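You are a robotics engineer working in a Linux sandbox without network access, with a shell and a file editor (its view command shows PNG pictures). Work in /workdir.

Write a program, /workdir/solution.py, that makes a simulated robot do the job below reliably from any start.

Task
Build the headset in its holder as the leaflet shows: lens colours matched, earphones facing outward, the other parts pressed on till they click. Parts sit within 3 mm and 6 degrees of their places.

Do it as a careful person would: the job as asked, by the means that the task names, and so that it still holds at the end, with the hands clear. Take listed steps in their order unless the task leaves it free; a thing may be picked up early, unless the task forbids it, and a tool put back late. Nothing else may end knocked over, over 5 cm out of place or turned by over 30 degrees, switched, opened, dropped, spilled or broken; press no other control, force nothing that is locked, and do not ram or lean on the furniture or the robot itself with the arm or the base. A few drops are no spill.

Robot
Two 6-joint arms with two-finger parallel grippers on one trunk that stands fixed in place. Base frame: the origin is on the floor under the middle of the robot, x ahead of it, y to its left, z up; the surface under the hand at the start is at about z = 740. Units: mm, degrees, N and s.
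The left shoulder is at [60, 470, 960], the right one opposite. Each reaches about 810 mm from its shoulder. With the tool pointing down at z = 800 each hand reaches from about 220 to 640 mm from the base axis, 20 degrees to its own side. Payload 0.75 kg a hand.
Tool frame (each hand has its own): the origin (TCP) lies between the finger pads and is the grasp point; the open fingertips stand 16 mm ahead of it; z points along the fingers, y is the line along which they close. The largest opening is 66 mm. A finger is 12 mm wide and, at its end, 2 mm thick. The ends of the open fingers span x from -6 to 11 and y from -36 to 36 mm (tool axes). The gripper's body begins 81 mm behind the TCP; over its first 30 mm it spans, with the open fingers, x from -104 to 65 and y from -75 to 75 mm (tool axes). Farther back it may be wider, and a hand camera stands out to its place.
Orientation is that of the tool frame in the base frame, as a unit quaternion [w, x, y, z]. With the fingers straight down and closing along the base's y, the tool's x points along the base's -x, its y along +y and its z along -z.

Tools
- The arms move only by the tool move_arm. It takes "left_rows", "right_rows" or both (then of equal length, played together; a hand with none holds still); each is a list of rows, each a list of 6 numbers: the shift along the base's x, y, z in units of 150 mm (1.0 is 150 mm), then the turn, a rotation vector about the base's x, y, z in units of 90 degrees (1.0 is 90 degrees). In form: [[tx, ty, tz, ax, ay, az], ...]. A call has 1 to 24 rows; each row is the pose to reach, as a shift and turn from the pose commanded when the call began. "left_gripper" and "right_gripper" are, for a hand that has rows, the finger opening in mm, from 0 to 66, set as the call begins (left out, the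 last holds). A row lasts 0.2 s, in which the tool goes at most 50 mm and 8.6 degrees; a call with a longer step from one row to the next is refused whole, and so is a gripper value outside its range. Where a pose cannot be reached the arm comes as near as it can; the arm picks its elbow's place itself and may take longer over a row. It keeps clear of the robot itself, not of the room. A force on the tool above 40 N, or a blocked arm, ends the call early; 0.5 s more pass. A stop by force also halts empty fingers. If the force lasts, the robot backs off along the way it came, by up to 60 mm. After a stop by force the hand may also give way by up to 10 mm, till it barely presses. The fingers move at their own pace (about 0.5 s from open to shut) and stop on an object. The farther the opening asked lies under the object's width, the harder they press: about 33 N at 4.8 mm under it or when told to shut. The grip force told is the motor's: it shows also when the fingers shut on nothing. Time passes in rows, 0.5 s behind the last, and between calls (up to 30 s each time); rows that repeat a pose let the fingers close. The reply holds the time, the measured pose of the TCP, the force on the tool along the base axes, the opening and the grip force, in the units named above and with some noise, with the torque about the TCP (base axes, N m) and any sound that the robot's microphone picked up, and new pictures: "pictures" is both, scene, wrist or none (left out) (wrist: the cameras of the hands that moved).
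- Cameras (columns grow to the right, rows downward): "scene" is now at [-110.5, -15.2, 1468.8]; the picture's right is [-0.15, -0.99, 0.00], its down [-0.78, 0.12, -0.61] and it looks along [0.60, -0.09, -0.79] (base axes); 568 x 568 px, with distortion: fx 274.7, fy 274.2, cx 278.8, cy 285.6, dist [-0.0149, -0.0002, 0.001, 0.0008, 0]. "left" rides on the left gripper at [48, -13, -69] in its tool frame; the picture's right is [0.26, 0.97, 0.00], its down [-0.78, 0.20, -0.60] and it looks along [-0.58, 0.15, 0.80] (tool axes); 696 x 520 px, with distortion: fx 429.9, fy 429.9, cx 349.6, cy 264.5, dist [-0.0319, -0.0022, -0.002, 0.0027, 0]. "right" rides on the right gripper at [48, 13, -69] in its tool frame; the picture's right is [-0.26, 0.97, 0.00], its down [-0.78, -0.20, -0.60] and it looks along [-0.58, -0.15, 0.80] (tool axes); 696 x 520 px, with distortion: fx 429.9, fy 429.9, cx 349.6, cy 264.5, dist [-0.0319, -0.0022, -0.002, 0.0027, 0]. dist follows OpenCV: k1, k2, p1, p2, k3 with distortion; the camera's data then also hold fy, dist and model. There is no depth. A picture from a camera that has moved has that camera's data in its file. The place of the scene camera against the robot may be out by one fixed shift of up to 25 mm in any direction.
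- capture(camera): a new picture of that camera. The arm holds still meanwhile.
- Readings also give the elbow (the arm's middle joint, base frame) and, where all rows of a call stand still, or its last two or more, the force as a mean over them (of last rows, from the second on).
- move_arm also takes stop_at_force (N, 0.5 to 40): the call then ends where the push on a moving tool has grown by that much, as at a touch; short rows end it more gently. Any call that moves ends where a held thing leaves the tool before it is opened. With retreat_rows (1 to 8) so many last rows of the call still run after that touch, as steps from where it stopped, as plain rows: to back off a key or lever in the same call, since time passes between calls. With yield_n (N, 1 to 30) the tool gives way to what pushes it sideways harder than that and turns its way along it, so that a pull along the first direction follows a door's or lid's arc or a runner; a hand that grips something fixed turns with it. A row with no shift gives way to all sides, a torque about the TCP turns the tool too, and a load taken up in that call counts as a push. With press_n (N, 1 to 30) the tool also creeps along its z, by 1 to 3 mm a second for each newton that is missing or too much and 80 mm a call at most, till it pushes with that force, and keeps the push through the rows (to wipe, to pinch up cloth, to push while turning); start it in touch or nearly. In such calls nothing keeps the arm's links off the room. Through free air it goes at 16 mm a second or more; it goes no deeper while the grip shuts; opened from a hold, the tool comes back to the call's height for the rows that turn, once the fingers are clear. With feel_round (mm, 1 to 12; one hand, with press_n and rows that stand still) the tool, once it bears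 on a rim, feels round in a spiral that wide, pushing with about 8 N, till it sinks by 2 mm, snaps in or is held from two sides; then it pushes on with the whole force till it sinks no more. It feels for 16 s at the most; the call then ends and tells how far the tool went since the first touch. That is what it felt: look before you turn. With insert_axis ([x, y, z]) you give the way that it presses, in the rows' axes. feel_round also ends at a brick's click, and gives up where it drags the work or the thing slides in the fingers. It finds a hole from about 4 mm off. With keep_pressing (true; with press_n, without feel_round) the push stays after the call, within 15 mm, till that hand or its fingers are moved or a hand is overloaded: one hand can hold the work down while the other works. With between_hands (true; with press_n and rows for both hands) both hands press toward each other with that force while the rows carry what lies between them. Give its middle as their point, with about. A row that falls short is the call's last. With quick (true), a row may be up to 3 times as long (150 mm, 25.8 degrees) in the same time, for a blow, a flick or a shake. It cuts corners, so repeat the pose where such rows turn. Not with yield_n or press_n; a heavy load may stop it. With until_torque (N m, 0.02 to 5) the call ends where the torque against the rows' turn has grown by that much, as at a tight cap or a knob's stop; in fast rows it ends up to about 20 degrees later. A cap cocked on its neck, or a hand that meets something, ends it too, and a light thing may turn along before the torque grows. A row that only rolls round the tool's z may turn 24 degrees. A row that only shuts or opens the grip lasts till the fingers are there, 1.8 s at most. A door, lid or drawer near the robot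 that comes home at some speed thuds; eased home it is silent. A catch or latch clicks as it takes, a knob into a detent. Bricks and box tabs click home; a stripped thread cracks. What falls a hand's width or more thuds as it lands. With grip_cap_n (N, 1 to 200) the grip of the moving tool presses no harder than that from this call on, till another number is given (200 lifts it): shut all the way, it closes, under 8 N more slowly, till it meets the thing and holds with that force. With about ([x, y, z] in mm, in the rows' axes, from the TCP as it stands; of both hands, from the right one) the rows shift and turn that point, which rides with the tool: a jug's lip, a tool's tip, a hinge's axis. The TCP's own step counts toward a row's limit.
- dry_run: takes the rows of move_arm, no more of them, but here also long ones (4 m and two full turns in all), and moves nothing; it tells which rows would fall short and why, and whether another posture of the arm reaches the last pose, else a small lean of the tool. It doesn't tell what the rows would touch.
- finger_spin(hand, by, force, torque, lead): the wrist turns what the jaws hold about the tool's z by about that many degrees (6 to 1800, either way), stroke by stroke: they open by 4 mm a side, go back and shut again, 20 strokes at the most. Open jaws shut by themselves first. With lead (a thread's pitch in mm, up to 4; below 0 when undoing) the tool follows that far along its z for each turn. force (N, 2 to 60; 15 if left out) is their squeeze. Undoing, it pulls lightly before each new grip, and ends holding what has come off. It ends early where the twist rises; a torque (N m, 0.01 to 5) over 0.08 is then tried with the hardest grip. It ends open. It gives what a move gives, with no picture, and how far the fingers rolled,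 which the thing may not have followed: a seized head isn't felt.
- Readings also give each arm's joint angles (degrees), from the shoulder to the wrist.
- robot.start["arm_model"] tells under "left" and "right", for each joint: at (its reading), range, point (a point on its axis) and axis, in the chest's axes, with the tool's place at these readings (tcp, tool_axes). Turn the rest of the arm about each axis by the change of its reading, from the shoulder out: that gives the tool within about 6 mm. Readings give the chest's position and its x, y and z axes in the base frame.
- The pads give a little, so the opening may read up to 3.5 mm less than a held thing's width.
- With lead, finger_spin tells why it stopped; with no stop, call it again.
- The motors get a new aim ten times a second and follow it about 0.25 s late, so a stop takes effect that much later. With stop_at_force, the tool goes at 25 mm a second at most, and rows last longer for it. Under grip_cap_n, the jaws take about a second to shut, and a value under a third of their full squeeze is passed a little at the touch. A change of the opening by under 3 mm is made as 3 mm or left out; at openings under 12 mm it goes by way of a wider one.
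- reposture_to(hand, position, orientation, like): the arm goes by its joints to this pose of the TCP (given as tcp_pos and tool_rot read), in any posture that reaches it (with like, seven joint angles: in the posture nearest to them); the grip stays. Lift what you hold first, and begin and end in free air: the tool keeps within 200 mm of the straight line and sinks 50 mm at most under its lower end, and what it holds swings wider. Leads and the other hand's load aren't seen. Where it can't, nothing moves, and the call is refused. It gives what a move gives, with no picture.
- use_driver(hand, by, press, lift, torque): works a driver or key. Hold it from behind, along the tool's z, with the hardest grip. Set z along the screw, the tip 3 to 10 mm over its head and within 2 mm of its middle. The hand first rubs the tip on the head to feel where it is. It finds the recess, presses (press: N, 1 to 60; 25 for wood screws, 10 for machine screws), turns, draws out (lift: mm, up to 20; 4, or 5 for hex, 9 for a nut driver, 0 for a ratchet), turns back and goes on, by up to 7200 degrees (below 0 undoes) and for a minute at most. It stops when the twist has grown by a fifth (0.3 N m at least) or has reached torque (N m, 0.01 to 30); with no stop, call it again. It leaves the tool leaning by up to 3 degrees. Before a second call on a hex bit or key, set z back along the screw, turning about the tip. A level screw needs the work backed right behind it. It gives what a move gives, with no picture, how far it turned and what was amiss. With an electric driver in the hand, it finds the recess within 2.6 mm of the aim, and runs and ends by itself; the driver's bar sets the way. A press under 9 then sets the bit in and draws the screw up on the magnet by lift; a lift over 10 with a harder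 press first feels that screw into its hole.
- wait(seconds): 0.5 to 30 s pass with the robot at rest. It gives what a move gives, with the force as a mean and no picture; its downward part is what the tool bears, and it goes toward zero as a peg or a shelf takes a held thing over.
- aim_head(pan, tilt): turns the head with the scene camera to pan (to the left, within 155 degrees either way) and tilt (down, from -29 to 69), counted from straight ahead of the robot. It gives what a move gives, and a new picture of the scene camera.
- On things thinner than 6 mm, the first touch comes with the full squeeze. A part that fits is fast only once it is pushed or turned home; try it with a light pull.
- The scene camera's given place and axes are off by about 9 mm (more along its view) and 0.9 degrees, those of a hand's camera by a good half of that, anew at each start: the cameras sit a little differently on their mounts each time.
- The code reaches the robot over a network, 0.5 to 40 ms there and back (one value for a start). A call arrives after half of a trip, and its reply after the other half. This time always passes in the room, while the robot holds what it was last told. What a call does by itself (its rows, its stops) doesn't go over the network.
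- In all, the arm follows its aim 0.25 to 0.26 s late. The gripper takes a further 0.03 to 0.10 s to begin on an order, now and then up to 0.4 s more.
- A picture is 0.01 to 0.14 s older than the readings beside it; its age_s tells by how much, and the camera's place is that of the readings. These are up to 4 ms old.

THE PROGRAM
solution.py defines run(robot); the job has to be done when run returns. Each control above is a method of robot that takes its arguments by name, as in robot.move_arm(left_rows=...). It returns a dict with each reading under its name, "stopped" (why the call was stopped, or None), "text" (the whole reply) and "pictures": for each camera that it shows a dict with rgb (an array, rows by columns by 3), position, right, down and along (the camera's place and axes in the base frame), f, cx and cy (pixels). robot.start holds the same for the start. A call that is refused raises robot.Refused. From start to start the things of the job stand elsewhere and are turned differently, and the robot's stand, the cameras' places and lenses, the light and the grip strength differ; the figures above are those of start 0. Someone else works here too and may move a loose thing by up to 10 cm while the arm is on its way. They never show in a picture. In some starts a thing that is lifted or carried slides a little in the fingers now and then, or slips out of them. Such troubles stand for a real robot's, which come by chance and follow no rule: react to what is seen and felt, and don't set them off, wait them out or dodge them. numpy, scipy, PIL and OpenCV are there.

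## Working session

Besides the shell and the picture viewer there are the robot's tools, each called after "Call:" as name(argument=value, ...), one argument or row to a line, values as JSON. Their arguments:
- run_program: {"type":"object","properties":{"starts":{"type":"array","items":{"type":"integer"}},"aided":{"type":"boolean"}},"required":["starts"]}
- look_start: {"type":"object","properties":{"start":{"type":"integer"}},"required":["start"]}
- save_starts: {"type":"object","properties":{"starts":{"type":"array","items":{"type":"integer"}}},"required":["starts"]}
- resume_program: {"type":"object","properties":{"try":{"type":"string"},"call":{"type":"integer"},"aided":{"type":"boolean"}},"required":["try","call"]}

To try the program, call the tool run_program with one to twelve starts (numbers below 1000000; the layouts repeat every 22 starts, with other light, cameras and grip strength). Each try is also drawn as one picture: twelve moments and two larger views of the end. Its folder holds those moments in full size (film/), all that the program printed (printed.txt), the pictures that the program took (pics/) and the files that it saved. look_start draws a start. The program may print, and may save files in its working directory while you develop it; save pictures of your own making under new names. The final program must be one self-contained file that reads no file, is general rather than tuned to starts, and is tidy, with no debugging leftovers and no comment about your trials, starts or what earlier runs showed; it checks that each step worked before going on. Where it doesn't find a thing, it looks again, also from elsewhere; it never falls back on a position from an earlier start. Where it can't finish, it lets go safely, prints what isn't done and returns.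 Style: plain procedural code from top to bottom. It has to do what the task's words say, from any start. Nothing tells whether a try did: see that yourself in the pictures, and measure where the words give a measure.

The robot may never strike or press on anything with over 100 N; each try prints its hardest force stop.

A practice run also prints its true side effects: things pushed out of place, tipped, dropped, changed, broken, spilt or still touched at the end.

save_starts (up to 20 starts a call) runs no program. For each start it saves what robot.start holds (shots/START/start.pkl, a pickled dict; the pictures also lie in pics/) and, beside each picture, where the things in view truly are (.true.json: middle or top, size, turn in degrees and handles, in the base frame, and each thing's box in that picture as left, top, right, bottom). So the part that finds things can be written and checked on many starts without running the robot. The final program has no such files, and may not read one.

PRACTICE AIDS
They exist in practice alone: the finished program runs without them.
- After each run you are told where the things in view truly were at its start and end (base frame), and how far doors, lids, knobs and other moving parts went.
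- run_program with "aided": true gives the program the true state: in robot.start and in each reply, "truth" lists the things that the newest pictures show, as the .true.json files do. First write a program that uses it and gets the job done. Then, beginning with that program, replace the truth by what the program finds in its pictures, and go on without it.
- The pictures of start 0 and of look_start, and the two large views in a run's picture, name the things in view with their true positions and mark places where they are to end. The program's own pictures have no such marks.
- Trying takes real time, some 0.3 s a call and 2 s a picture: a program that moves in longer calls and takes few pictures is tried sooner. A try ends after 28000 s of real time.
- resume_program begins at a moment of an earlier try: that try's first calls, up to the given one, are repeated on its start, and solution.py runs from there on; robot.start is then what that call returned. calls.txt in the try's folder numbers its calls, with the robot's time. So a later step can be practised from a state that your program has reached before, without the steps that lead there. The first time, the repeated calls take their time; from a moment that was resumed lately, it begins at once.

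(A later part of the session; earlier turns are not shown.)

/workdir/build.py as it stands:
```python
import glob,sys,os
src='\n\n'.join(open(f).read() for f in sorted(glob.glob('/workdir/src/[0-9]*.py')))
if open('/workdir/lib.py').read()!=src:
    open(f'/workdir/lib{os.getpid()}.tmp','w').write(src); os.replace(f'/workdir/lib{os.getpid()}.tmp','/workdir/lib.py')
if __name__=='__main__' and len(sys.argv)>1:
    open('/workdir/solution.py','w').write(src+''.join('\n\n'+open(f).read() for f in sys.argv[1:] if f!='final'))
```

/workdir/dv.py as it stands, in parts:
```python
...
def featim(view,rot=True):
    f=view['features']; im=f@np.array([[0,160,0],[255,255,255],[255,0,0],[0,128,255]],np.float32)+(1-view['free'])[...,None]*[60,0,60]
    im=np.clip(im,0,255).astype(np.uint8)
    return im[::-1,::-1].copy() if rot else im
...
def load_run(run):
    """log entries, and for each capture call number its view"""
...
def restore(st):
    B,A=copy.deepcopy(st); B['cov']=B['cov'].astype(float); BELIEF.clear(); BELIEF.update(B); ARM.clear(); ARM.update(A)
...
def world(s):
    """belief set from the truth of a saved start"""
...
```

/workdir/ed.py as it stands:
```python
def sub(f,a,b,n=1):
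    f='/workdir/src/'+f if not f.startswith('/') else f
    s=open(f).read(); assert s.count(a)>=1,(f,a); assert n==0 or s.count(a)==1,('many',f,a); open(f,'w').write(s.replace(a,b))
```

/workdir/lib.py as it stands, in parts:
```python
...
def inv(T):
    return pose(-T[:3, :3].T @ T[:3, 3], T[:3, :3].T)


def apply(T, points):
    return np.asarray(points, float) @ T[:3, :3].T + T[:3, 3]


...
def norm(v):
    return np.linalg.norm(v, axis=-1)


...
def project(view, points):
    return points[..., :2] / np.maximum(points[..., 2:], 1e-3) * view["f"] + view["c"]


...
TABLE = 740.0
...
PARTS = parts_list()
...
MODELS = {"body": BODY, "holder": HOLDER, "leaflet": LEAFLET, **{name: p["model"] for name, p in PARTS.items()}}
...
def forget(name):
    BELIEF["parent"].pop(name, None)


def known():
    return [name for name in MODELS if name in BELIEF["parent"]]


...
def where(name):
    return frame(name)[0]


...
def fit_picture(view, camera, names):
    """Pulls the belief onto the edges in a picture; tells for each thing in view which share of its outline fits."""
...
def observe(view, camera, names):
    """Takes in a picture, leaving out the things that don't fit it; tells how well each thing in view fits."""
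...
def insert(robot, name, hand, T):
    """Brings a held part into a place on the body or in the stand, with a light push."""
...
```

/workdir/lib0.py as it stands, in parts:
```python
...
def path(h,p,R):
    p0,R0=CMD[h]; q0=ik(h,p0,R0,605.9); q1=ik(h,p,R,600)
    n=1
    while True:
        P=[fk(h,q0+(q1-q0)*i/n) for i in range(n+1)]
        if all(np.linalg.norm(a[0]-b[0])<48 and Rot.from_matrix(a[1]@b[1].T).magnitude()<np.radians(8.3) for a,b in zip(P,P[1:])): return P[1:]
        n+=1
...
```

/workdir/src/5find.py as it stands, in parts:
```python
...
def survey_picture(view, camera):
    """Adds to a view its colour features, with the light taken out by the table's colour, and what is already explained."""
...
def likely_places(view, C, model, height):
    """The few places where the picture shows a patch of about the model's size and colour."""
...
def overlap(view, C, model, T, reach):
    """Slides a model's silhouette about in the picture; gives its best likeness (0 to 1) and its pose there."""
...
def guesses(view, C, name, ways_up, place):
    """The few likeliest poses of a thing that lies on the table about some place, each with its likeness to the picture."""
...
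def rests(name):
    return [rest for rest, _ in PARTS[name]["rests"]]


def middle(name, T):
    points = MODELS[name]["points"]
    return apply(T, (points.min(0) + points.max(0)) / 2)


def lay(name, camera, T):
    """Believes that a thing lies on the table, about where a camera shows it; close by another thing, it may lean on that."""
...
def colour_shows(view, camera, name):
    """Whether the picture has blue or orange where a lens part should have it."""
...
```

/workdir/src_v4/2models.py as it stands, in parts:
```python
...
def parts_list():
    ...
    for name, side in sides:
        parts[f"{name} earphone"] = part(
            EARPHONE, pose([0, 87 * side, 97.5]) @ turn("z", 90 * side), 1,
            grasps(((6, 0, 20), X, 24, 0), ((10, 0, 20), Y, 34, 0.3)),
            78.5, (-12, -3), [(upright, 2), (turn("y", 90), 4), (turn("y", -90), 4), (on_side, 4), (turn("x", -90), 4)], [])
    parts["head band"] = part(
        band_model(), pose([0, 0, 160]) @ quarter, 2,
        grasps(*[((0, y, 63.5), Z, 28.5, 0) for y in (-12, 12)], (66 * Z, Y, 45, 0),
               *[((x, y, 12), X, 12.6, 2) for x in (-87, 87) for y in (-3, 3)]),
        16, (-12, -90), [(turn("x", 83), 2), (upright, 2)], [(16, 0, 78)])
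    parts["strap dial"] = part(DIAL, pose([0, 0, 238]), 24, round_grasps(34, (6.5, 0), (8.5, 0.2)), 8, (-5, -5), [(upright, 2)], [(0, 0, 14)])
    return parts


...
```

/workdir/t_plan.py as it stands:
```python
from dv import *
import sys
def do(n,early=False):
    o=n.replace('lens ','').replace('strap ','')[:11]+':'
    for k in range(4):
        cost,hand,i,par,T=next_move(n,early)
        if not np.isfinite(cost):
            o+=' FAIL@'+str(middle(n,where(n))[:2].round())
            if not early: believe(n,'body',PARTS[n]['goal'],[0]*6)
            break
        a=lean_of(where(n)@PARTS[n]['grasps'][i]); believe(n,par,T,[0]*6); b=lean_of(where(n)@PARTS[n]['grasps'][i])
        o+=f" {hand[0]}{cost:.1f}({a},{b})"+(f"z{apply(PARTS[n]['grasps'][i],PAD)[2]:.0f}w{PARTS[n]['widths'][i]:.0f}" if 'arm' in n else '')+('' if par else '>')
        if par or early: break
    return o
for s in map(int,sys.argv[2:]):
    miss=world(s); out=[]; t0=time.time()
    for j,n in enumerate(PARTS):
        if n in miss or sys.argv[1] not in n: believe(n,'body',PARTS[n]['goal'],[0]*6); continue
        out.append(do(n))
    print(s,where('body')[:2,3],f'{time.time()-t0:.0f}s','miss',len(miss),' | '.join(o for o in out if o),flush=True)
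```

View /workdir/runs/021_start64/film.png

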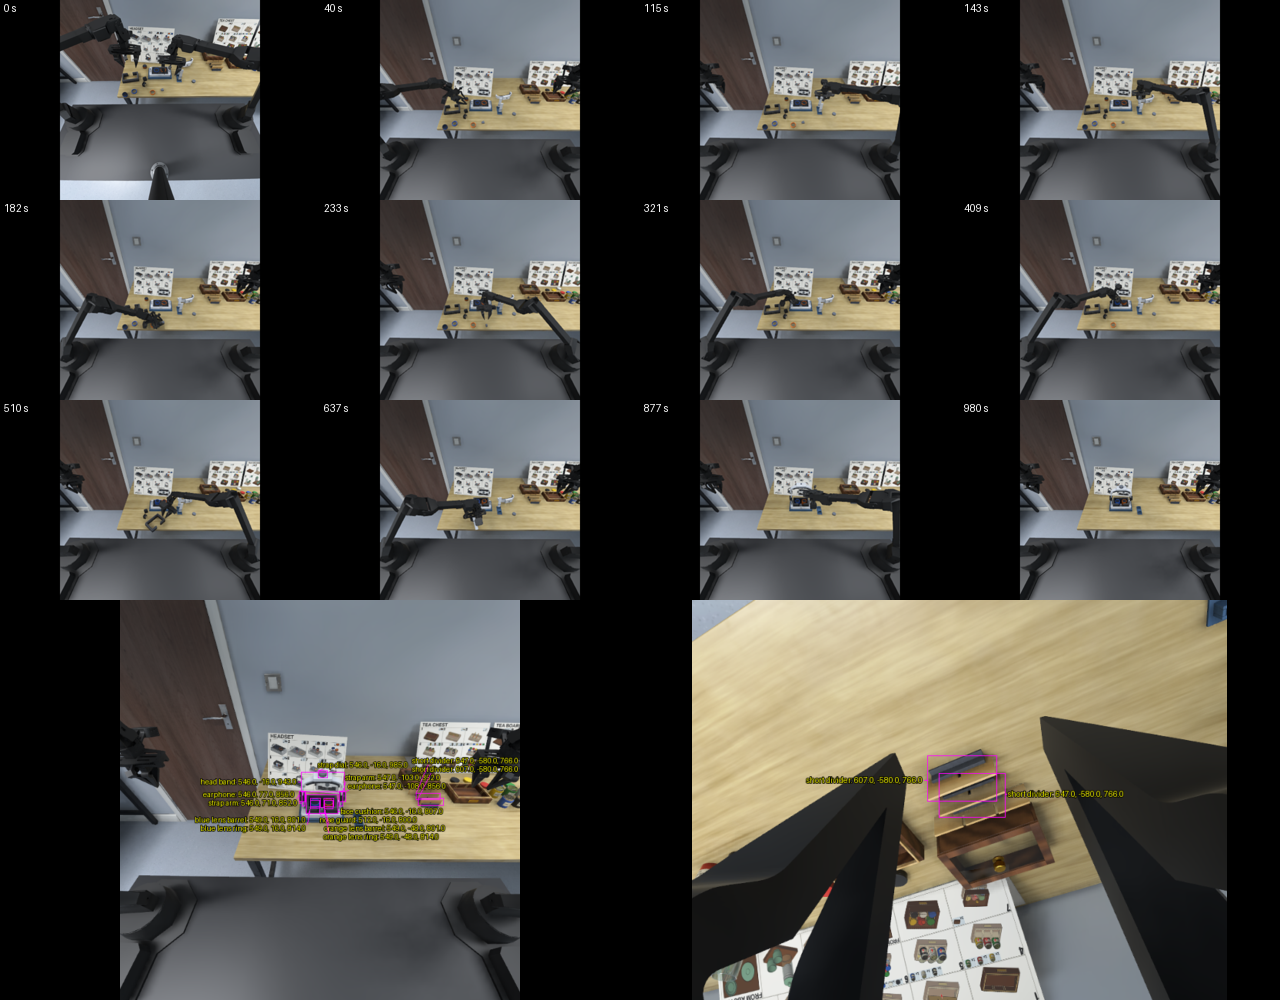

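```bash
cd /workdir; python3 - <<'E'
from ed import sub
sub('2models.py','X, 12.6, 2) for x in (-87, 87)','X, 12.6, 4) for x in (-87, 87)')
E
python3 build.py dbg.py
OMP_NUM_THREADS=1 python3 t_plan.py band $(seq 0 21) | cut -c1-110
```

```text
0 [ 447. -115.] 0s miss 0 head band: r3.0(7,90)
1 [547.  85.] 3s miss 0 head band: r5.7(23,23)> l3.0(7,90)
2 [ 497. -115.] 0s miss 0 head band: r3.0(7,90)
3 [497. -65.] 0s miss 0 head band: r3.1(16,90)
4 [597.  35.] 2s miss 0 head band: r10.5(37,37)> l3.0(7,90)
5 [497.  35.] 0s miss 0 head band: r4.3(7,90)
6 [547.  35.] 0s miss 0 head band: r3.1(16,90)
7 [497.  35.] 0s miss 0 head band: r3.0(10,90)
8 [497.  35.] 0s miss 0 head band: r4.3(30,90)
9 [497.  35.] 0s miss 0 head band: r3.0(10,90)
10 [ 497. -115.] 0s miss 0 head band: r3.6(16,90)
11 [ 547. -115.] 0s miss 0 head band: r4.5(23,90)
12 [547.  35.] 2s miss 0 head band: r6.4(23,23)> l3.0(7,90)
13 [497. -65.] 0s miss 0 head band: r3.1(10,90)
14 [547. -15.] 0s miss 0 head band: r3.0(7,90)
15 [547. -15.] 0s miss 0 head band: r3.6(16,90)
16 [497.  35.] 0s miss 0 head band: r3.0(10,90)
17 [497. -65.] 0s miss 0 head band: r5.1(30,90)
18 [497.  85.] 0s miss 0 head band: r3.2(16,90)
19 [497. -15.] 0s miss 0 head band: r3.0(7,90)
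20 [547. -15.] 28s miss 0 head band: r14.1(30,52)
21 [497. -65.] 0s miss 0 head band: r3.5(16,90)
```

Call:
run_program(
  starts=[66,67,69,72,73,75,78,80,81,84,85,86],
  aided=true,
)

```text
start 66: the program ran to its end; ended at 852 s after 507 calls; force stops 0; side effects: none; picture: runs/022_start66/film.png
truly, at the start (base frame, mm): earphone middle [572.0, -159.0, 758.0], turned 63.0 degrees; earphone middle [314.0, -343.0, 758.0], turned 162.0 degrees; nose guard middle [361.0, -223.0, 747.0], turned 111.0 degrees; blue lens barrel middle [518.0, 152.0, 753.0], turned 31.0 degrees; orange lens barrel middle [330.0, -45.0, 753.0], turned 179.0 degrees; blue lens ring middle [381.0, 231.0, 745.0], turned -108.0 degrees; orange lens ring middle [238.0, -53.0, 745.0], turned -36.0 degrees; face cushion middle [372.0, 78.0, 759.0], turned -161.0 degrees; strap arm middle [367.0, -293.0, 808.0], turned 0.0 degrees; strap arm middle [427.0, -293.0, 808.0], turned 0.0 degrees; head band middle [545.0, -463.0, 761.0], turned -12.0 degrees; strap dial middle [523.0, -277.0, 747.0], turned -167.0 degrees; headset body middle [447.0, -115.0, 777.0], turned -90.0 degrees; leaflet middle [757.0, -48.0, 873.0], turned -97.0 degrees
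truly, at the end (base frame, mm): earphone middle [446.0, -209.0, 856.0], turned -90.0 degrees; earphone middle [446.0, -23.0, 856.0], turned 90.0 degrees; nose guard middle [412.0, -116.0, 800.0], turned 91.0 degrees; blue lens barrel middle [449.0, -84.0, 801.0], turned 61.0 degrees; orange lens barrel middle [449.0, -148.0, 801.0], turned -180.0 degrees; blue lens ring middle [449.0, -84.0, 814.0], turned -19.0 degrees; orange lens ring middle [449.0, -148.0, 814.0], turned -36.0 degrees; face cushion middle [446.0, -116.0, 807.0], turned -90.0 degrees; strap arm middle [446.0, -29.0, 852.0], turned 90.0 degrees; strap arm middle [446.0, -203.0, 852.0], turned 90.0 degrees; head band middle [446.0, -116.0, 943.0], turned 90.0 degrees; strap dial middle [446.0, -116.0, 985.0], turned 149.0 degrees; short divider middle [507.0, -680.0, 766.0], turned -90.0 degrees; short divider middle [547.0, -680.0, 766.0], turned -90.0 degrees; long divider middle [587.0, -680.0, 766.0], turned -90.0 degrees

start 67: the program ran to its end; ended at 884 s after 533 calls; force stops 0; side effects: none; picture: runs/022_start67/film.png
truly, at the start (base frame, mm): earphone middle [364.0, -168.0, 758.0], turned 169.0 degrees; earphone middle [342.0, 148.0, 758.0], turned 103.0 degrees; nose guard middle [649.0, 144.0, 747.0], turned 149.0 degrees; blue lens barrel middle [368.0, 400.0, 753.0], turned -13.0 degrees; orange lens barrel middle [349.0, 210.0, 753.0], turned 101.0 degrees; blue lens ring middle [698.0, 312.0, 745.0], turned 62.0 degrees; orange lens ring middle [414.0, 70.0, 745.0], turned -116.0 degrees; face cushion middle [505.0, 315.0, 759.0], turned 23.0 degrees; strap arm middle [467.0, -93.0, 808.0], turned 0.0 degrees; strap arm middle [527.0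, -93.0, 808.0], turned 0.0 degrees; head band middle [608.0, -265.0, 761.0], turned -107.0 degrees; strap dial middle [380.0, -73.0, 747.0], turned 125.0 degrees; headset body middle [547.0, 85.0, 777.0], turned -90.0 degrees
truly, at the end (base frame, mm): earphone middle [546.0, 178.0, 856.0], turned 91.0 degrees; earphone middle [546.0, -7.0, 856.0], turned -90.0 degrees; nose guard middle [512.0, 86.0, 800.0], turned -90.0 degrees; blue lens barrel middle [549.0, 118.0, 801.0], turned 122.0 degrees; orange lens barrel middle [549.0, 54.0, 801.0], turned -49.0 degrees; blue lens ring middle [549.0, 118.0, 814.0], turned 92.0 degrees; orange lens ring middle [549.0, 54.0, 814.0], turned -161.0 degrees; face cushion middle [546.0, 86.0, 807.0], turned -90.0 degrees; strap arm middle [546.0, 173.0, 852.0], turned 91.0 degrees; strap arm middle [546.0, -1.0, 852.0], turned -90.0 degrees; head band middle [546.0, 86.0, 943.0], turned 90.0 degrees; strap dial middle [546.0, 86.0, 985.0], turned 139.0 degrees; short divider middle [607.0, -480.0, 766.0], turned -90.0 degrees; short divider middle [647.0, -480.0, 766.0], turned -90.0 degrees

start 69: the program ran to its end; ended at 888 s after 509 calls; force stops 0; side effects: none; picture: runs/022_start69/film.png
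truly, at the start (base frame, mm): earphone middle [616.0, -142.0, 758.0], turned -154.0 degrees; earphone middle [323.0, -118.0, 758.0], turned 77.0 degrees; nose guard middle [632.0, -208.0, 747.0], turned -161.0 degrees; blue lens barrel middle [309.0, 89.0, 753.0], turned 43.0 degrees; orange lens barrel middle [533.0, 84.0, 753.0], turned 12.0 degrees; blue lens ring middle [615.0, -41.0, 745.0], turned 24.0 degrees; orange lens ring middle [331.0, -295.0, 745.0], turned 78.0 degrees; face cushion middle [510.0, 209.0, 759.0], turned 160.0 degrees; strap arm middle [417.0, -243.0, 808.0], turned 0.0 degrees; strap arm middle [477.0, -243.0, 808.0], turned 0.0 degrees; head band middle [631.0, -355.0, 761.0], turned 44.0 degrees; strap dial middle [362.0, -188.0, 747.0], turned 95.0 degrees; headset body middle [497.0, -65.0, 777.0], turned -90.0 degrees
truly, at the end (base frame, mm): earphone middle [496.0, -159.0, 856.0], turned -90.0 degrees; earphone middle [496.0, 27.0, 856.0], turned 88.0 degrees; nose guard middle [462.0, -66.0, 800.0], turned 90.0 degrees; blue lens barrel middle [499.0, -34.0, 801.0], turned 14.0 degrees; orange lens barrel middle [499.0, -98.0, 801.0], turned -33.0 degrees; blue lens ring middle [499.0, -34.0, 814.0], turned -33.0 degrees; orange lens ring middle [499.0, -98.0, 814.0], turned -146.0 degrees; face cushion middle [496.0, -66.0, 807.0], turned -90.0 degrees; strap arm middle [496.0, 21.0, 852.0], turned -92.0 degrees; strap arm middle [496.0, -153.0, 852.0], turned -90.0 degrees; head band middle [496.0, -66.0, 943.0], turned 90.0 degrees; strap dial middle [496.0, -66.0, 985.0], turned -114.0 degrees; short divider middle [557.0, -630.0, 766.0], turned -90.0 degrees; short divider middle [597.0, -630.0, 766.0], turned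 -90.0 degrees

start 72: the program ran to its end; ended at 710 s after 431 calls; force stops 0; side effects: none; picture: runs/022_start72/film.png
truly, at the start (base frame, mm): earphone middle [396.0, -14.0, 758.0], turned 17.0 degrees; earphone middle [378.0, -83.0, 758.0], turned -7.0 degrees; nose guard middle [438.0, 194.0, 747.0], turned -6.0 degrees; blue lens barrel middle [435.0, 361.0, 753.0], turned 45.0 degrees; orange lens barrel middle [352.0, 289.0, 753.0], turned -88.0 degrees; blue lens ring middle [413.0, 83.0, 745.0], turned -162.0 degrees; orange lens ring middle [374.0, 201.0, 745.0], turned 158.0 degrees; face cushion middle [570.0, 281.0, 759.0], turned -60.0 degrees; strap arm middle [467.0, -143.0, 808.0], turned 0.0 degrees; strap arm middle [527.0, -143.0, 808.0], turned 0.0 degrees; head band middle [577.0, -282.0, 761.0], turned 37.0 degrees; strap dial middle [628.0, -113.0, 747.0], turned -55.0 degrees; headset body middle [547.0, 35.0, 777.0], turned -90.0 degrees
truly, at the end (base frame, mm): earphone middle [547.0, -58.0, 856.0], turned -90.0 degrees; earphone middle [546.0, 128.0, 856.0], turned 91.0 degrees; nose guard middle [513.0, 35.0, 800.0], turned -90.0 degrees; blue lens barrel middle [550.0, 67.0, 801.0], turned 90.0 degrees; orange lens barrel middle [550.0, 3.0, 801.0], turned 77.0 degrees; blue lens ring middle [550.0, 67.0, 814.0], turned 137.0 degrees; orange lens ring middle [550.0, 3.0, 814.0], turned -50.0 degrees; face cushion middle [547.0, 35.0, 807.0], turned -90.0 degrees; strap arm middle [546.0, 122.0, 852.0], turned 91.0 degrees; strap arm middle [547.0, -52.0, 852.0], turned -90.0 degrees; head band middle [547.0, 35.0, 943.0], turned 90.0 degrees; strap dial middle [547.0, 35.0, 985.0],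 turned -69.0 degrees; short divider middle [607.0, -530.0, 766.0], turned -90.0 degrees; short divider middle [647.0, -530.0, 766.0], turned -90.0 degrees

start 73: the program ran to its end; ended at 802 s after 501 calls; force stops 0; side effects: none; picture: runs/022_start73/film.png
truly, at the start (base frame, mm): earphone middle [487.0, 213.0, 758.0], turned 115.0 degrees; earphone middle [545.0, -126.0, 758.0], turned -57.0 degrees; nose guard middle [384.0, 11.0, 747.0], turned 24.0 degrees; blue lens barrel middle [463.0, 322.0, 753.0], turned -82.0 degrees; orange lens barrel middle [316.0, 203.0, 753.0], turned -82.0 degrees; blue lens ring middle [299.0, 78.0, 745.0], turned 178.0 degrees; orange lens ring middle [383.0, 133.0, 745.0], turned -100.0 degrees; face cushion middle [670.0, 261.0, 759.0], turned 89.0 degrees; strap arm middle [417.0, -143.0, 808.0], turned 0.0 degrees; strap arm middle [477.0, -143.0, 808.0], turned 0.0 degrees; head band middle [443.0, -255.0, 761.0], turned 128.0 degrees; strap dial middle [364.0, -51.0, 747.0], turned -88.0 degrees; headset body middle [497.0, 35.0, 777.0], turned -90.0 degrees; leaflet middle [701.0, -71.0, 873.0], turned -96.0 degrees
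truly, at the end (base frame, mm): earphone middle [496.0, -57.0, 856.0], turned -90.0 degrees; earphone middle [496.0, 128.0, 856.0], turned 91.0 degrees; nose guard middle [462.0, 35.0, 800.0], turned -90.0 degrees; blue lens barrel middle [499.0, 67.0, 801.0], turned -23.0 degrees; orange lens barrel middle [499.0, 3.0, 801.0], turned 24.0 degrees; blue lens ring middle [499.0, 67.0, 814.0], turned 14.0 degrees; orange lens ring middle [499.0, 3.0, 814.0], turned -172.0 degrees; face cushion middle [496.0, 35.0, 807.0], turned -90.0 degrees; strap arm middle [496.0, 122.0, 852.0], turned 91.0 degrees; strap arm middle [496.0, -52.0, 852.0], turned -90.0 degrees; head band middle [496.0, 35.0, 943.0], turned 90.0 degrees; strap dial middle [496.0, 35.0, 985.0], turned -44.0 degrees; short divider middle [557.0, -530.0, 766.0], turned -90.0 degrees; short divider middle [597.0, -530.0, 766.0], turned -90.0 degrees; long divider middle [637.0, -530.0, 766.0], turned -90.0 degrees

start 75: the program ran to its end; ended at 764 s after 491 calls; force stops 0; side effects: none; picture: runs/022_start75/film.png
truly, at the start (base frame, mm): earphone middle [581.0, -110.0, 758.0], turned -99.0 degrees; earphone middle [282.0, -225.0, 758.0], turned -76.0 degrees; nose guard middle [372.0, -56.0, 747.0], turned 25.0 degrees; blue lens barrel middle [375.0, 152.0, 753.0], turned -132.0 degrees; orange lens barrel middle [320.0, 66.0, 753.0], turned 40.0 degrees; blue lens ring middle [352.0, 318.0, 745.0], turned -15.0 degrees; orange lens ring middle [624.0, 100.0, 745.0], turned 168.0 degrees; face cushion middle [515.0, 281.0, 759.0], turned 79.0 degrees; strap arm middle [417.0, -143.0, 808.0], turned 0.0 degrees; strap arm middle [477.0, -143.0, 808.0],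 turned 0.0 degrees; head band middle [468.0, -287.0, 761.0], turned -177.0 degrees; strap dial middle [305.0, 214.0, 747.0], turned -117.0 degrees; headset body middle [497.0, 35.0, 777.0], turned -90.0 degrees
truly, at the end (base frame, mm): earphone middle [497.0, -57.0, 856.0], turned -90.0 degrees; earphone middle [497.0, 128.0, 856.0], turned 91.0 degrees; nose guard middle [463.0, 36.0, 800.0], turned 90.0 degrees; blue lens barrel middle [500.0, 68.0, 801.0], turned -102.0 degrees; orange lens barrel middle [500.0, 4.0, 801.0], turned 87.0 degrees; blue lens ring middle [500.0, 68.0, 814.0], turned 150.0 degrees; orange lens ring middle [500.0, 4.0, 814.0], turned 153.0 degrees; face cushion middle [497.0, 36.0, 807.0], turned -90.0 degrees; strap arm middle [497.0, 123.0, 852.0], turned 91.0 degrees; strap arm middle [497.0, -51.0, 852.0], turned -90.0 degrees; head band middle [497.0, 36.0, 943.0], turned 90.0 degrees; strap dial middle [497.0, 36.0, 985.0], turned -42.0 degrees; short divider middle [557.0, -530.0, 766.0], turned -90.0 degrees; short divider middle [597.0, -530.0, 766.0], turned -90.0 degrees; long divider middle [637.0, -530.0, 766.0], turned -90.0 degrees

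start 78: the program ran to its end; ended at 916 s after 563 calls; force stops 0; side effects: none; picture: runs/022_start78/film.png
truly, at the start (base frame, mm): earphone middle [404.0, -26.0, 758.0], turned -2.0 degrees; earphone middle [513.0, -208.0, 758.0], turned -96.0 degrees; nose guard middle [381.0, 68.0, 747.0], turned 97.0 degrees; blue lens barrel middle [633.0, 270.0, 753.0], turned 58.0 degrees; orange lens barrel middle [401.0, 290.0, 753.0], turned -148.0 degrees; blue lens ring middle [360.0, 147.0, 745.0], turned -83.0 degrees; orange lens ring middle [429.0, 150.0, 745.0], turned -95.0 degrees; face cushion middle [517.0, 242.0, 759.0], turned 90.0 degrees; strap arm middle [467.0, -143.0, 808.0], turned 0.0 degrees; strap arm middle [527.0, -143.0, 808.0], turned 0.0 degrees; head band middle [639.0, -310.0, 761.0], turned -98.0 degrees; strap dial middle [674.0, 140.0, 747.0], turned 112.0 degrees; headset body middle [547.0, 35.0, 777.0], turned -90.0 degrees
truly, at the end (base frame, mm): earphone middle [546.0, -57.0, 856.0], turned -91.0 degrees; earphone middle [546.0, 129.0, 856.0], turned 90.0 degrees; nose guard middle [512.0, 36.0, 800.0], turned -90.0 degrees; blue lens barrel middle [549.0, 68.0, 801.0], turned -2.0 degrees; orange lens barrel middle [549.0, 4.0, 801.0], turned -45.0 degrees; blue lens ring middle [549.0, 68.0, 814.0], turned -40.0 degrees; orange lens ring middle [549.0, 4.0, 814.0], turned 162.0 degrees; face cushion middle [546.0, 36.0, 807.0], turned -90.0 degrees; strap arm middle [546.0, 123.0, 852.0], turned -90.0 degrees; head band middle [546.0, 36.0, 943.0], turned 90.0 degrees; strap dial middle [546.0, 36.0, 985.0], turned 96.0 degrees; short divider middle [607.0, -530.0, 766.0], turned -90.0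 degrees; short divider middle [647.0, -530.0, 766.0], turned -90.0 degrees

start 80: the program ran to its end; ended at 760 s after 478 calls; force stops 0; side effects: none; picture: runs/022_start80/film.png
truly, at the start (base frame, mm): earphone middle [451.0, -122.0, 758.0], turned 26.0 degrees; earphone middle [672.0, -155.0, 758.0], turned -164.0 degrees; nose guard middle [536.0, 151.0, 747.0], turned 6.0 degrees; blue lens barrel middle [352.0, 137.0, 753.0], turned -22.0 degrees; orange lens barrel middle [644.0, 142.0, 753.0], turned 146.0 degrees; blue lens ring middle [437.0, -34.0, 745.0], turned 6.0 degrees; orange lens ring middle [365.0, 30.0, 745.0], turned -166.0 degrees; face cushion middle [411.0, 276.0, 759.0], turned 155.0 degrees; strap arm middle [467.0, -193.0, 808.0], turned 0.0 degrees; strap arm middle [527.0, -193.0, 808.0], turned 0.0 degrees; head band middle [505.0, -393.0, 761.0], turned -165.0 degrees; strap dial middle [569.0, 206.0, 747.0], turned 75.0 degrees; headset body middle [547.0, -15.0, 777.0], turned -90.0 degrees
truly, at the end (base frame, mm): earphone middle [546.0, 78.0, 856.0], turned 91.0 degrees; earphone middle [546.0, -107.0, 856.0], turned -91.0 degrees; nose guard middle [512.0, -14.0, 800.0], turned 91.0 degrees; blue lens barrel middle [549.0, 18.0, 801.0], turned 83.0 degrees; orange lens barrel middle [549.0, -46.0, 801.0], turned 147.0 degrees; blue lens ring middle [549.0, 18.0, 814.0], turned -23.0 degrees; orange lens ring middle [549.0, -46.0, 814.0], turned -135.0 degrees; face cushion middle [546.0, -14.0, 807.0], turned -90.0 degrees; strap arm middle [546.0, 73.0, 852.0], turned 91.0 degrees; strap arm middle [546.0, -101.0, 852.0], turned -91.0 degrees; head band middle [546.0, -14.0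, 943.0], turned 90.0 degrees; strap dial middle [546.0, -14.0, 985.0], turned 105.0 degrees; short divider middle [607.0, -580.0, 766.0], turned -90.0 degrees; short divider middle [647.0, -580.0, 766.0], turned -90.0 degrees

start 81: the program ran to its end; ended at 898 s after 519 calls; force stops 0; side effects: none; picture: runs/022_start81/film.png
truly, at the start (base frame, mm): earphone middle [373.0, -278.0, 758.0], turned 0.0 degrees; earphone middle [435.0, -28.0, 758.0], turned -175.0 degrees; nose guard middle [410.0, -192.0, 747.0], turned -66.0 degrees; blue lens barrel middle [364.0, 45.0, 753.0], turned -145.0 degrees; orange lens barrel middle [435.0, 218.0, 753.0], turned 72.0 degrees; blue lens ring middle [393.0, -116.0, 745.0], turned 29.0 degrees; orange lens ring middle [445.0, 51.0, 745.0], turned 130.0 degrees; face cushion middle [612.0, 212.0, 759.0], turned 123.0 degrees; strap arm middle [467.0, -193.0, 808.0], turned 0.0 degrees; strap arm middle [527.0, -193.0, 808.0], turned 0.0 degrees; head band middle [626.0, -270.0, 761.0], turned 78.0 degrees; strap dial middle [659.0, -86.0, 747.0], turned -75.0 degrees; headset body middle [547.0, -15.0, 777.0], turned -90.0 degrees
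truly, at the end (base frame, mm): earphone middle [546.0, -108.0, 856.0], turned -90.0 degrees; earphone middle [546.0, 77.0, 856.0], turned 89.0 degrees; nose guard middle [512.0, -16.0, 800.0], turned -92.0 degrees; blue lens barrel middle [549.0, 16.0, 801.0], turned 125.0 degrees; orange lens barrel middle [549.0, -48.0, 801.0], turned 146.0 degrees; blue lens ring middle [549.0, 16.0, 814.0], turned 45.0 degrees; orange lens ring middle [549.0, -48.0, 814.0], turned 117.0 degrees; face cushion middle [546.0, -16.0, 807.0], turned -90.0 degrees; strap arm middle [546.0, 71.0, 852.0], turned -91.0 degrees; strap arm middle [546.0, -103.0, 852.0], turned -90.0 degrees; head band middle [546.0, -16.0, 943.0], turned 90.0 degrees; strap dial middle [546.0, -16.0, 985.0], turned -64.0 degrees; short divider middle [607.0, -580.0, 766.0], turned -90.0 degrees; short divider middle [647.0, -580.0, 766.0], turned -90.0 degrees

start 84: the program ran to its end; ended at 1067 s after 582 calls; force stops 0; side effects: none; picture: runs/022_start84/film.png
truly, at the start (base frame, mm): earphone middle [348.0, -22.0, 758.0], turned 124.0 degrees; earphone middle [307.0, 147.0, 758.0], turned -99.0 degrees; nose guard middle [625.0, 72.0, 747.0], turned 126.0 degrees; blue lens barrel middle [333.0, 394.0, 753.0], turned -177.0 degrees; orange lens barrel middle [577.0, 283.0, 753.0], turned -22.0 degrees; blue lens ring middle [320.0, 305.0, 745.0], turned -135.0 degrees; orange lens ring middle [297.0, -128.0, 745.0], turned 77.0 degrees; face cushion middle [451.0, 293.0, 759.0], turned 119.0 degrees; strap arm middle [417.0, -93.0, 808.0], turned 0.0 degrees; strap arm middle [477.0, -93.0, 808.0], turned 0.0 degrees; head band middle [572.0, -237.0, 761.0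], turned 66.0 degrees; strap dial middle [431.0, -270.0, 747.0], turned -138.0 degrees; headset body middle [497.0, 85.0, 777.0], turned -90.0 degrees
truly, at the end (base frame, mm): earphone middle [496.0, -8.0, 856.0], turned -90.0 degrees; earphone middle [496.0, 177.0, 856.0], turned 90.0 degrees; nose guard middle [462.0, 84.0, 800.0], turned 89.0 degrees; blue lens barrel middle [499.0, 116.0, 801.0], turned 2.0 degrees; orange lens barrel middle [499.0, 52.0, 801.0], turned 37.0 degrees; blue lens ring middle [499.0, 116.0, 814.0], turned 44.0 degrees; orange lens ring middle [499.0, 52.0, 814.0], turned 106.0 degrees; face cushion middle [496.0, 84.0, 807.0], turned -90.0 degrees; strap arm middle [496.0, 171.0, 852.0], turned 90.0 degrees; strap arm middle [496.0, -3.0, 852.0], turned -90.0 degrees; head band middle [496.0, 84.0, 943.0], turned 90.0 degrees; strap dial middle [496.0, 84.0, 985.0], turned 177.0 degrees; short divider middle [557.0, -480.0, 766.0], turned -90.0 degrees; short divider middle [597.0, -480.0, 766.0], turned -90.0 degrees; long divider middle [637.0, -480.0, 766.0], turned -90.0 degrees

start 85: the program ran to its end; ended at 892 s after 522 calls; force stops 0; side effects: none; picture: runs/022_start85/film.png
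truly, at the start (base frame, mm): earphone middle [359.0, -139.0, 758.0], turned -105.0 degrees; earphone middle [298.0, 126.0, 758.0], turned 131.0 degrees; nose guard middle [527.0, -219.0, 747.0], turned -6.0 degrees; blue lens barrel middle [455.0, 297.0, 753.0], turned 30.0 degrees; orange lens barrel middle [362.0, 219.0, 753.0], turned 101.0 degrees; blue lens ring middle [607.0, -2.0, 745.0], turned -111.0 degrees; orange lens ring middle [338.0, 32.0, 745.0], turned -135.0 degrees; face cushion middle [496.0, 175.0, 759.0], turned 3.0 degrees; strap arm middle [417.0, -193.0, 808.0], turned 0.0 degrees; strap arm middle [477.0, -193.0, 808.0], turned 0.0 degrees; head band middle [556.0, -333.0, 761.0], turned 176.0 degrees; strap dial middle [613.0, -113.0, 747.0], turned -103.0 degrees; headset body middle [497.0, -15.0, 777.0], turned -90.0 degrees
truly, at the end (base frame, mm): earphone middle [495.0, 77.0, 856.0], turned 91.0 degrees; earphone middle [496.0, -108.0, 856.0], turned -90.0 degrees; nose guard middle [462.0, -16.0, 800.0], turned -89.0 degrees; blue lens barrel middle [499.0, 16.0, 801.0], turned 137.0 degrees; orange lens barrel middle [499.0, -48.0, 801.0], turned 148.0 degrees; blue lens ring middle [499.0, 16.0, 814.0], turned -143.0 degrees; orange lens ring middle [499.0, -48.0, 814.0], turned -134.0 degrees; face cushion middle [496.0, -16.0, 807.0], turned -90.0 degrees; strap arm middle [496.0, 71.0, 852.0], turned 91.0 degrees; strap arm middle [496.0, -103.0, 852.0], turned -90.0 degrees; head band middle [496.0, -16.0, 943.0], turned 90.0 degrees; strap dial middle [496.0, -16.0, 985.0], turned -131.0 degrees; short divider middle [557.0, -580.0, 766.0], turned -90.0 degrees; short divider middle [597.0, -580.0, 766.0], turned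 -90.0 degrees; long divider middle [637.0, -580.0, 766.0], turned -90.0 degrees

start 86: the program ran to its end; ended at 213 s after 118 calls; force stops 0; side effects: none; picture: runs/022_start86/film.png
truly, at the start (base frame, mm): earphone middle [410.0, 125.0, 758.0], turned -117.0 degrees; earphone middle [473.0, 124.0, 758.0], turned 22.0 degrees; nose guard middle [358.0, -32.0, 747.0], turned -165.0 degrees; blue lens barrel middle [308.0, 281.0, 753.0], turned 120.0 degrees; orange lens barrel middle [641.0, 135.0, 753.0], turned 105.0 degrees; blue lens ring middle [345.0, 209.0, 745.0], turned 179.0 degrees; orange lens ring middle [333.0, 50.0, 745.0], turned 103.0 degrees; face cushion middle [495.0, 257.0, 759.0], turned 100.0 degrees; strap arm middle [467.0, -193.0, 808.0], turned 0.0 degrees; strap arm middle [527.0, -193.0, 808.0], turned 0.0 degrees; head band middle [682.0, -281.0, 761.0], turned -73.0 degrees; strap dial middle [452.0, -324.0, 747.0], turned 161.0 degrees; headset body middle [547.0, -15.0, 777.0], turned -90.0 degrees
truly, at the end (base frame, mm): earphone middle [410.0, 125.0, 758.0], turned -117.0 degrees; earphone middle [473.0, 124.0, 758.0], turned 22.0 degrees; nose guard middle [358.0, -32.0, 747.0], turned -165.0 degrees; blue lens barrel middle [308.0, 281.0, 753.0], turned 120.0 degrees; orange lens barrel middle [641.0, 135.0, 753.0], turned 105.0 degrees; blue lens ring middle [345.0, 209.0, 745.0], turned 179.0 degrees; orange lens ring middle [333.0, 50.0, 745.0], turned 103.0 degrees; face cushion middle [495.0, 257.0, 759.0], turned 100.0 degrees; strap arm middle [467.0, -193.0, 808.0], turned 0.0 degrees; strap arm middle [527.0, -193.0, 808.0], turned 0.0 degrees; head band middle [682.0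, -281.0, 761.0], turned -73.0 degrees; strap dial middle [452.0, -324.0, 747.0], turned 161.0 degrees; short divider middle [607.0, -580.0, 766.0], turned -90.0 degrees; short divider middle [647.0, -580.0, 766.0], turned -90.0 degrees
Not done: nose guard, blue lens barrel, orange lens barrel, blue lens ring, orange lens ring, face cushion, left strap arm, right strap arm, left earphone, right earphone, head band, strap dial (the blue lens barrel isn't to be seen).
```

```bash
cd /workdir; cat > odd.py <<'E'
# only what was out of the ordinary in some runs
import sys,re,glob
for f in sorted(glob.glob(f'runs/{sys.argv[1]}*/notes.txt')):
    out=[]; cur=''; catches=0
    for l in open(f):
        m=re.match(r'\[(\d+) (\d+)\] (.*)',l)
        if not m: out.append(l.rstrip()[:160]); continue
        n,t,s=m.groups(); s=s.strip()
        if s.startswith('INSERT'): cur=s[7:].split(' lean')[0]; catches=0
        elif s.startswith('catch'):
            catches+=1
            if catches>1: out.append(f'[{n} retry{catches} {cur}]')
        elif s.startswith('!'):
            if s.split(None,2)[2]!='snap': out.append(f'[{n} !{s.split(None,2)[2][:80]}]')
        elif s.startswith('PLAN') and 'early' in s: out.append(f'[{n} early {s[5:32]}]')
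        elif s.startswith('STROKE'): out.append(f'[{n} rake {s[7:24]}]')
        elif s.startswith('POKE') and 'cushion' not in s: out.append(f'[{n} {s}]')
        elif re.match('TROUBLE|FIND|found|GET RID|END',s): out.append(f"[{n} {re.sub(r' <[^<]*y-9. t0 f748>|  +',' ',s)[:100]}]")
    print('==',f.split('/')[1],' '.join(out))
E
python3 odd.py 022
```

```text
== 022_start66 [41 early right earphone 3.0 right 18] [59 early strap dial 3.05 right 12 No] [489 retry2 strap dial right] [507 END {'clicks': 10, 'pops': 0}]
== 022_start67 [34 rake nose guard (np.fl] [68 FIND nose guard [654. 212. 747.] <643,216,747 y-179 t90 f740> ] [72 found [649. 211. 747.] <643,216,747 y-179 t90 f740>  tilt 89] [533 END {'clicks': 10, 'pops': 0}]
== 022_start69 [39 rake blue lens ring (n] [73 FIND blue lens ring [ 656. -106. 745.] <651,-105,745 y15 t0 f740> ] [77 found [ 657. -106. 745.] <651,-105,745 y15 t0 f740>  tilt 0] [77 early right earphone 4.03 right 1] [509 END {'clicks': 10, 'pops': 0}]
== 022_start72 [39 early strap dial inf left 0 body ] [431 END {'clicks': 10, 'pops': 0}]
== 022_start73 [501 END {'clicks': 10, 'pops': 0}]
== 022_start75 [41 early right earphone 5.19 right 1] [491 END {'clicks': 10, 'pops': 0}]
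== 022_start78 [45 early strap dial 11.03 left 1446 ] [66 TROUBLE the nose guard isn't where it was] [70 FIND nose guard [386. 68. 747.] <332,89,747 y93 t90 f740> ] [74 found [336. 88. 747.] <332,89,747 y93 t90 f740>  tilt 89] [259 FIND face cushion [380. 149. 758.] <378,150,759 y0 t0 f740> ] [263 found [382. 150. 758.] <378,150,759 y0 t0 f740>  tilt 0] [272 TROUBLE the face cushion doesn't sit right in the fingers] [274 GET RID face cushion] [283 FIND face cushion [384. 156. 758.] <380,157,759 y0 t0 f740> ] [287 found [385. 156. 758.] <380,157,759 y0 t0 f740>  tilt 0] [563 END {'clicks': 10, 'pops': 0}]
== 022_start80 [39 early right earphone 6.08 right 1] [478 END {'clicks': 10, 'pops': 0}]
== 022_start81 [37 early strap dial inf left 0 body ] [37 rake strap dial (np.fl] [74 FIND strap dial [ 660. -148. 747.] <658,-150,747 y-75 t0 f740> ] [78 found [ 660. -149. 747.] <658,-150,747 y-75 t0 f740>  tilt 0] [519 END {'clicks': 10, 'pops': 0}]
== 022_start84 [45 rake nose guard (np.fl] [82 FIND nose guard [638. 100. 746.] <634,107,747 y149 t90 f740> ] [86 found [634. 101. 747.] <634,107,747 y149 t90 f740>  tilt 89] [86 rake nose guard (np.fl] [120 FIND nose guard [651. 147. 746.] <648,153,747 y160 t90 f740> ] [124 found [649. 147. 747.] <648,153,747 y160 t90 f740>  tilt 89] [124 rake nose guard (np.fl] [160 FIND nose guard [653. 172. 747.] <651,178,747 y170 t90 f740> ] [164 found [652. 172. 747.] <651,178,747 y170 t90 f740>  tilt 89] [375 FIND face cushion [497. 80. 807.] <496,86,808 y-90 t0 f789> ] [379 found [497. 80. 808.] <496,86,808 y-90 t0 f789>  tilt 0] [582 END {'clicks': 10, 'pops': 0}]
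== 022_start85 [41 rake blue lens ring (n] [77 FIND blue lens ring [629. -67. 745.] <632,-73,745 y-116 t0 f740> ] [81 found [629. -68. 745.] <632,-73,745 y-116 t0 f740>  tilt 0] [81 early strap dial 7.35 right 2120 ] [522 END {'clicks': 10, 'pops': 0}]
== 022_start86 [47 FIND blue lens barrel unknown <308,281,753 y120 t0 f740>] [113 TROUBLE the blue lens barrel isn't to be seen] [118 END {'clicks': 0, 'pops': 0}]
```

```bash
cd /workdir; cat > t_miss.py <<'E'
from dv import *
import sys
run,name=sys.argv[1],sys.argv[2]; P=np.array(eval(sys.argv[3]),float)
L,view=load_run(run); ims=[]
for e in L:
    if e[0]!='observe' or e[2]=='scene camera' or len(e[3])<2: continue
    restore(e[4]); cam=e[2]; v=view(e[1],cam); 
    px=project(v,apply(inv(where(cam)),P))
    if not ((px>20).all() and (px<v['size']-20).all()): continue
    observe(v,cam,e[3]); forget(name); survey_picture(v,cam); C=where(cam)
    px=project(v,apply(inv(C),P)).astype(int)
    pl=likely_places(v,C,MODELS[name],TABLE+middle(name,rests(name)[0])[2]); d=norm(pl-P) if len(pl) else np.array([999])
    g=guesses(v,C,name,rests(name)[:1],P); o=f"{e[1]} {cam[0]} dist {norm(C[:3,3]-P):.0f} place#{d.argmin()} {d.min():.0f} guesses {[round(s,2) for s,_ in g]}"
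    if g:
        lay(name,cam,g[0][1]); f=fit_picture(v,cam,[name]).get(name,0); o+=f" fit {f:.2f} colour {colour_shows(v,cam,name)} ov {overlap(v,where(cam),MODELS[name],where(name),0)[0]:.2f}"
    print(o)
    a=np.pad(v['rgb'][...,::-1].astype(np.uint8),((60,60),(60,60),(0,0)))[px[1]:px[1]+120,px[0]:px[0]+120]; b=np.pad(featim(v,False),((60,60),(60,60),(0,0)))[px[1]:px[1]+120,px[0]:px[0]+120]
    ims.append(cv2.resize(np.vstack([a,b]),None,fx=1.5,fy=1.5))
cv2.imwrite('v/a.png',np.hstack(ims[:9]))
E
OMP_NUM_THREADS=1 python3 t_miss.py 022_start86 "blue lens barrel" "[308,281,753]"
```

```text
20 l dist 341 place#0 168 guesses [0.54] fit 0.79 colour False ov 0.53
51 r dist 654 place#0 529 guesses []
62 l dist 447 place#0 999 guesses [0.76] fit 0.82 colour True ov 0.76
64 l dist 343 place#0 999 guesses [0.55] fit 0.79 colour True ov 0.55
82 l dist 312 place#0 893 guesses [0.59] fit 0.81 colour True ov 0.60
89 r dist 716 place#0 999 guesses [0.68] fit 0.50 colour True ov 0.67
100 l dist 320 place#0 999 guesses [0.52] fit 0.68 colour False ov 0.52
```

View /workdir/v/a.png

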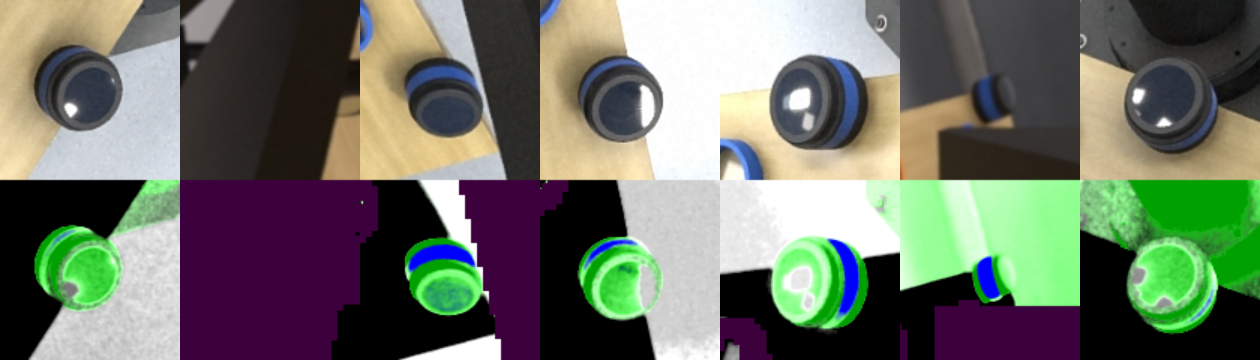

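```bash
cd /workdir; cat > t_edge.py <<'E'
from dv import *
import sys
# table edges against the body, from the calibrated hand pictures of runs
ims=[]
for run in sys.argv[1:]:
    L,view=load_run(run); acc=None
    mk=[e for e in L if e[0]=='mark']; last=mk[0][1] if mk else 110
    for e in L:
        if e[0]!='observe' or e[2]=='scene camera' or len(e[3])<2 or e[1]>last: continue
        restore(e[4]); cam=e[2]; v=view(e[1],cam); observe(v,cam,e[3]); C=where(cam); B=where('body')[:3,3]
        x,y=np.meshgrid(np.arange(200,-320,-2.),np.arange(440,-480,-2.),indexing='ij'); P=np.stack([x+B[0],y+B[1],740+0*x],-1)
        Q=apply(inv(C),P); px=project(v,Q).astype(np.float32); ok=((px>3)&(px<v['size']-4)).all(-1)&(Q[...,2]>50)&(Q[...,2]<520)
        im=cv2.remap(v['rgb'],np.clip(px,-9,9999),None,cv2.INTER_LINEAR); ok&=im.sum(-1)>90
        if acc is None: acc=np.zeros_like(im); W=np.zeros(ok.shape)
        w=ok*(300/np.maximum(Q[...,2],50))**4; acc+=im*w[...,None]; W+=w
    im=(acc/(W[...,None]+1e-6)).clip(0,255).astype(np.uint8)[...,::-1].copy()
    cv2.line(im,(0,int((200+245)/2)),(460,int((200+245)/2)),(0,0,255)); cv2.line(im,(40,0),(40,260),(0,0,255)); cv2.putText(im,f'{run[4:]} {B[:2].round()}',(50,15),0,0.45,(255,0,255))
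    ims.append(im)
cv2.imwrite('v/a.png',np.vstack([np.hstack(ims[i:i+3]) for i in range(0,len(ims),3)]))
E
OMP_NUM_THREADS=1 python3 t_edge.py 022_start{86,66,67,73,75,78,80,84,85}; python3 - <<'E'
import sys; sys.path.insert(0,'/workdir')
from dv import *
for s in range(22):
    world(s); P=np.array([middle(n,where(n))-where('body')[:3,3] for n in known() if n in PARTS]); print(s,P[:,:2].min(0).round(),P[:,:2].max(0).round(),end=' | ')
E
```

```text
0 [-209. -348.] [125. 346.] | 1 [-205. -350.] [151. 315.] | 2 [-207. -309.] [ 98. 271.] | 3 [-188. -290.] [135. 274.] | 4 [-201. -276.] [143. 294.] | 5 [-206. -229.] [ 70. 336.] | 6 [-195. -317.] [ 81. 326.] | 7 [-198. -290.] [173. 287.] | 8 [-213. -343.] [142. 316.] | 9 [-215. -322.] [127. 283.] | 10 [-225. -260.] [163. 287.] | 11 [-199. -350.] [115. 311.] | 12 [-187. -345.] [127. 255.] | 13 [-203. -283.] [100. 275.] | 14 [-195. -378.] [125. 291.] | 15 [-183. -263.] [112. 233.] | 16 [-189. -341.] [117. 245.] | 17 [-194. -296.] [218. 311.] | 18 [-200. -355.] [128. 309.] | 19 [-199. -318.] [116. 312.] | 20 [-239. -309.] [135. 296.] | 21 [-221. -340.] [109. 326.] | 
```

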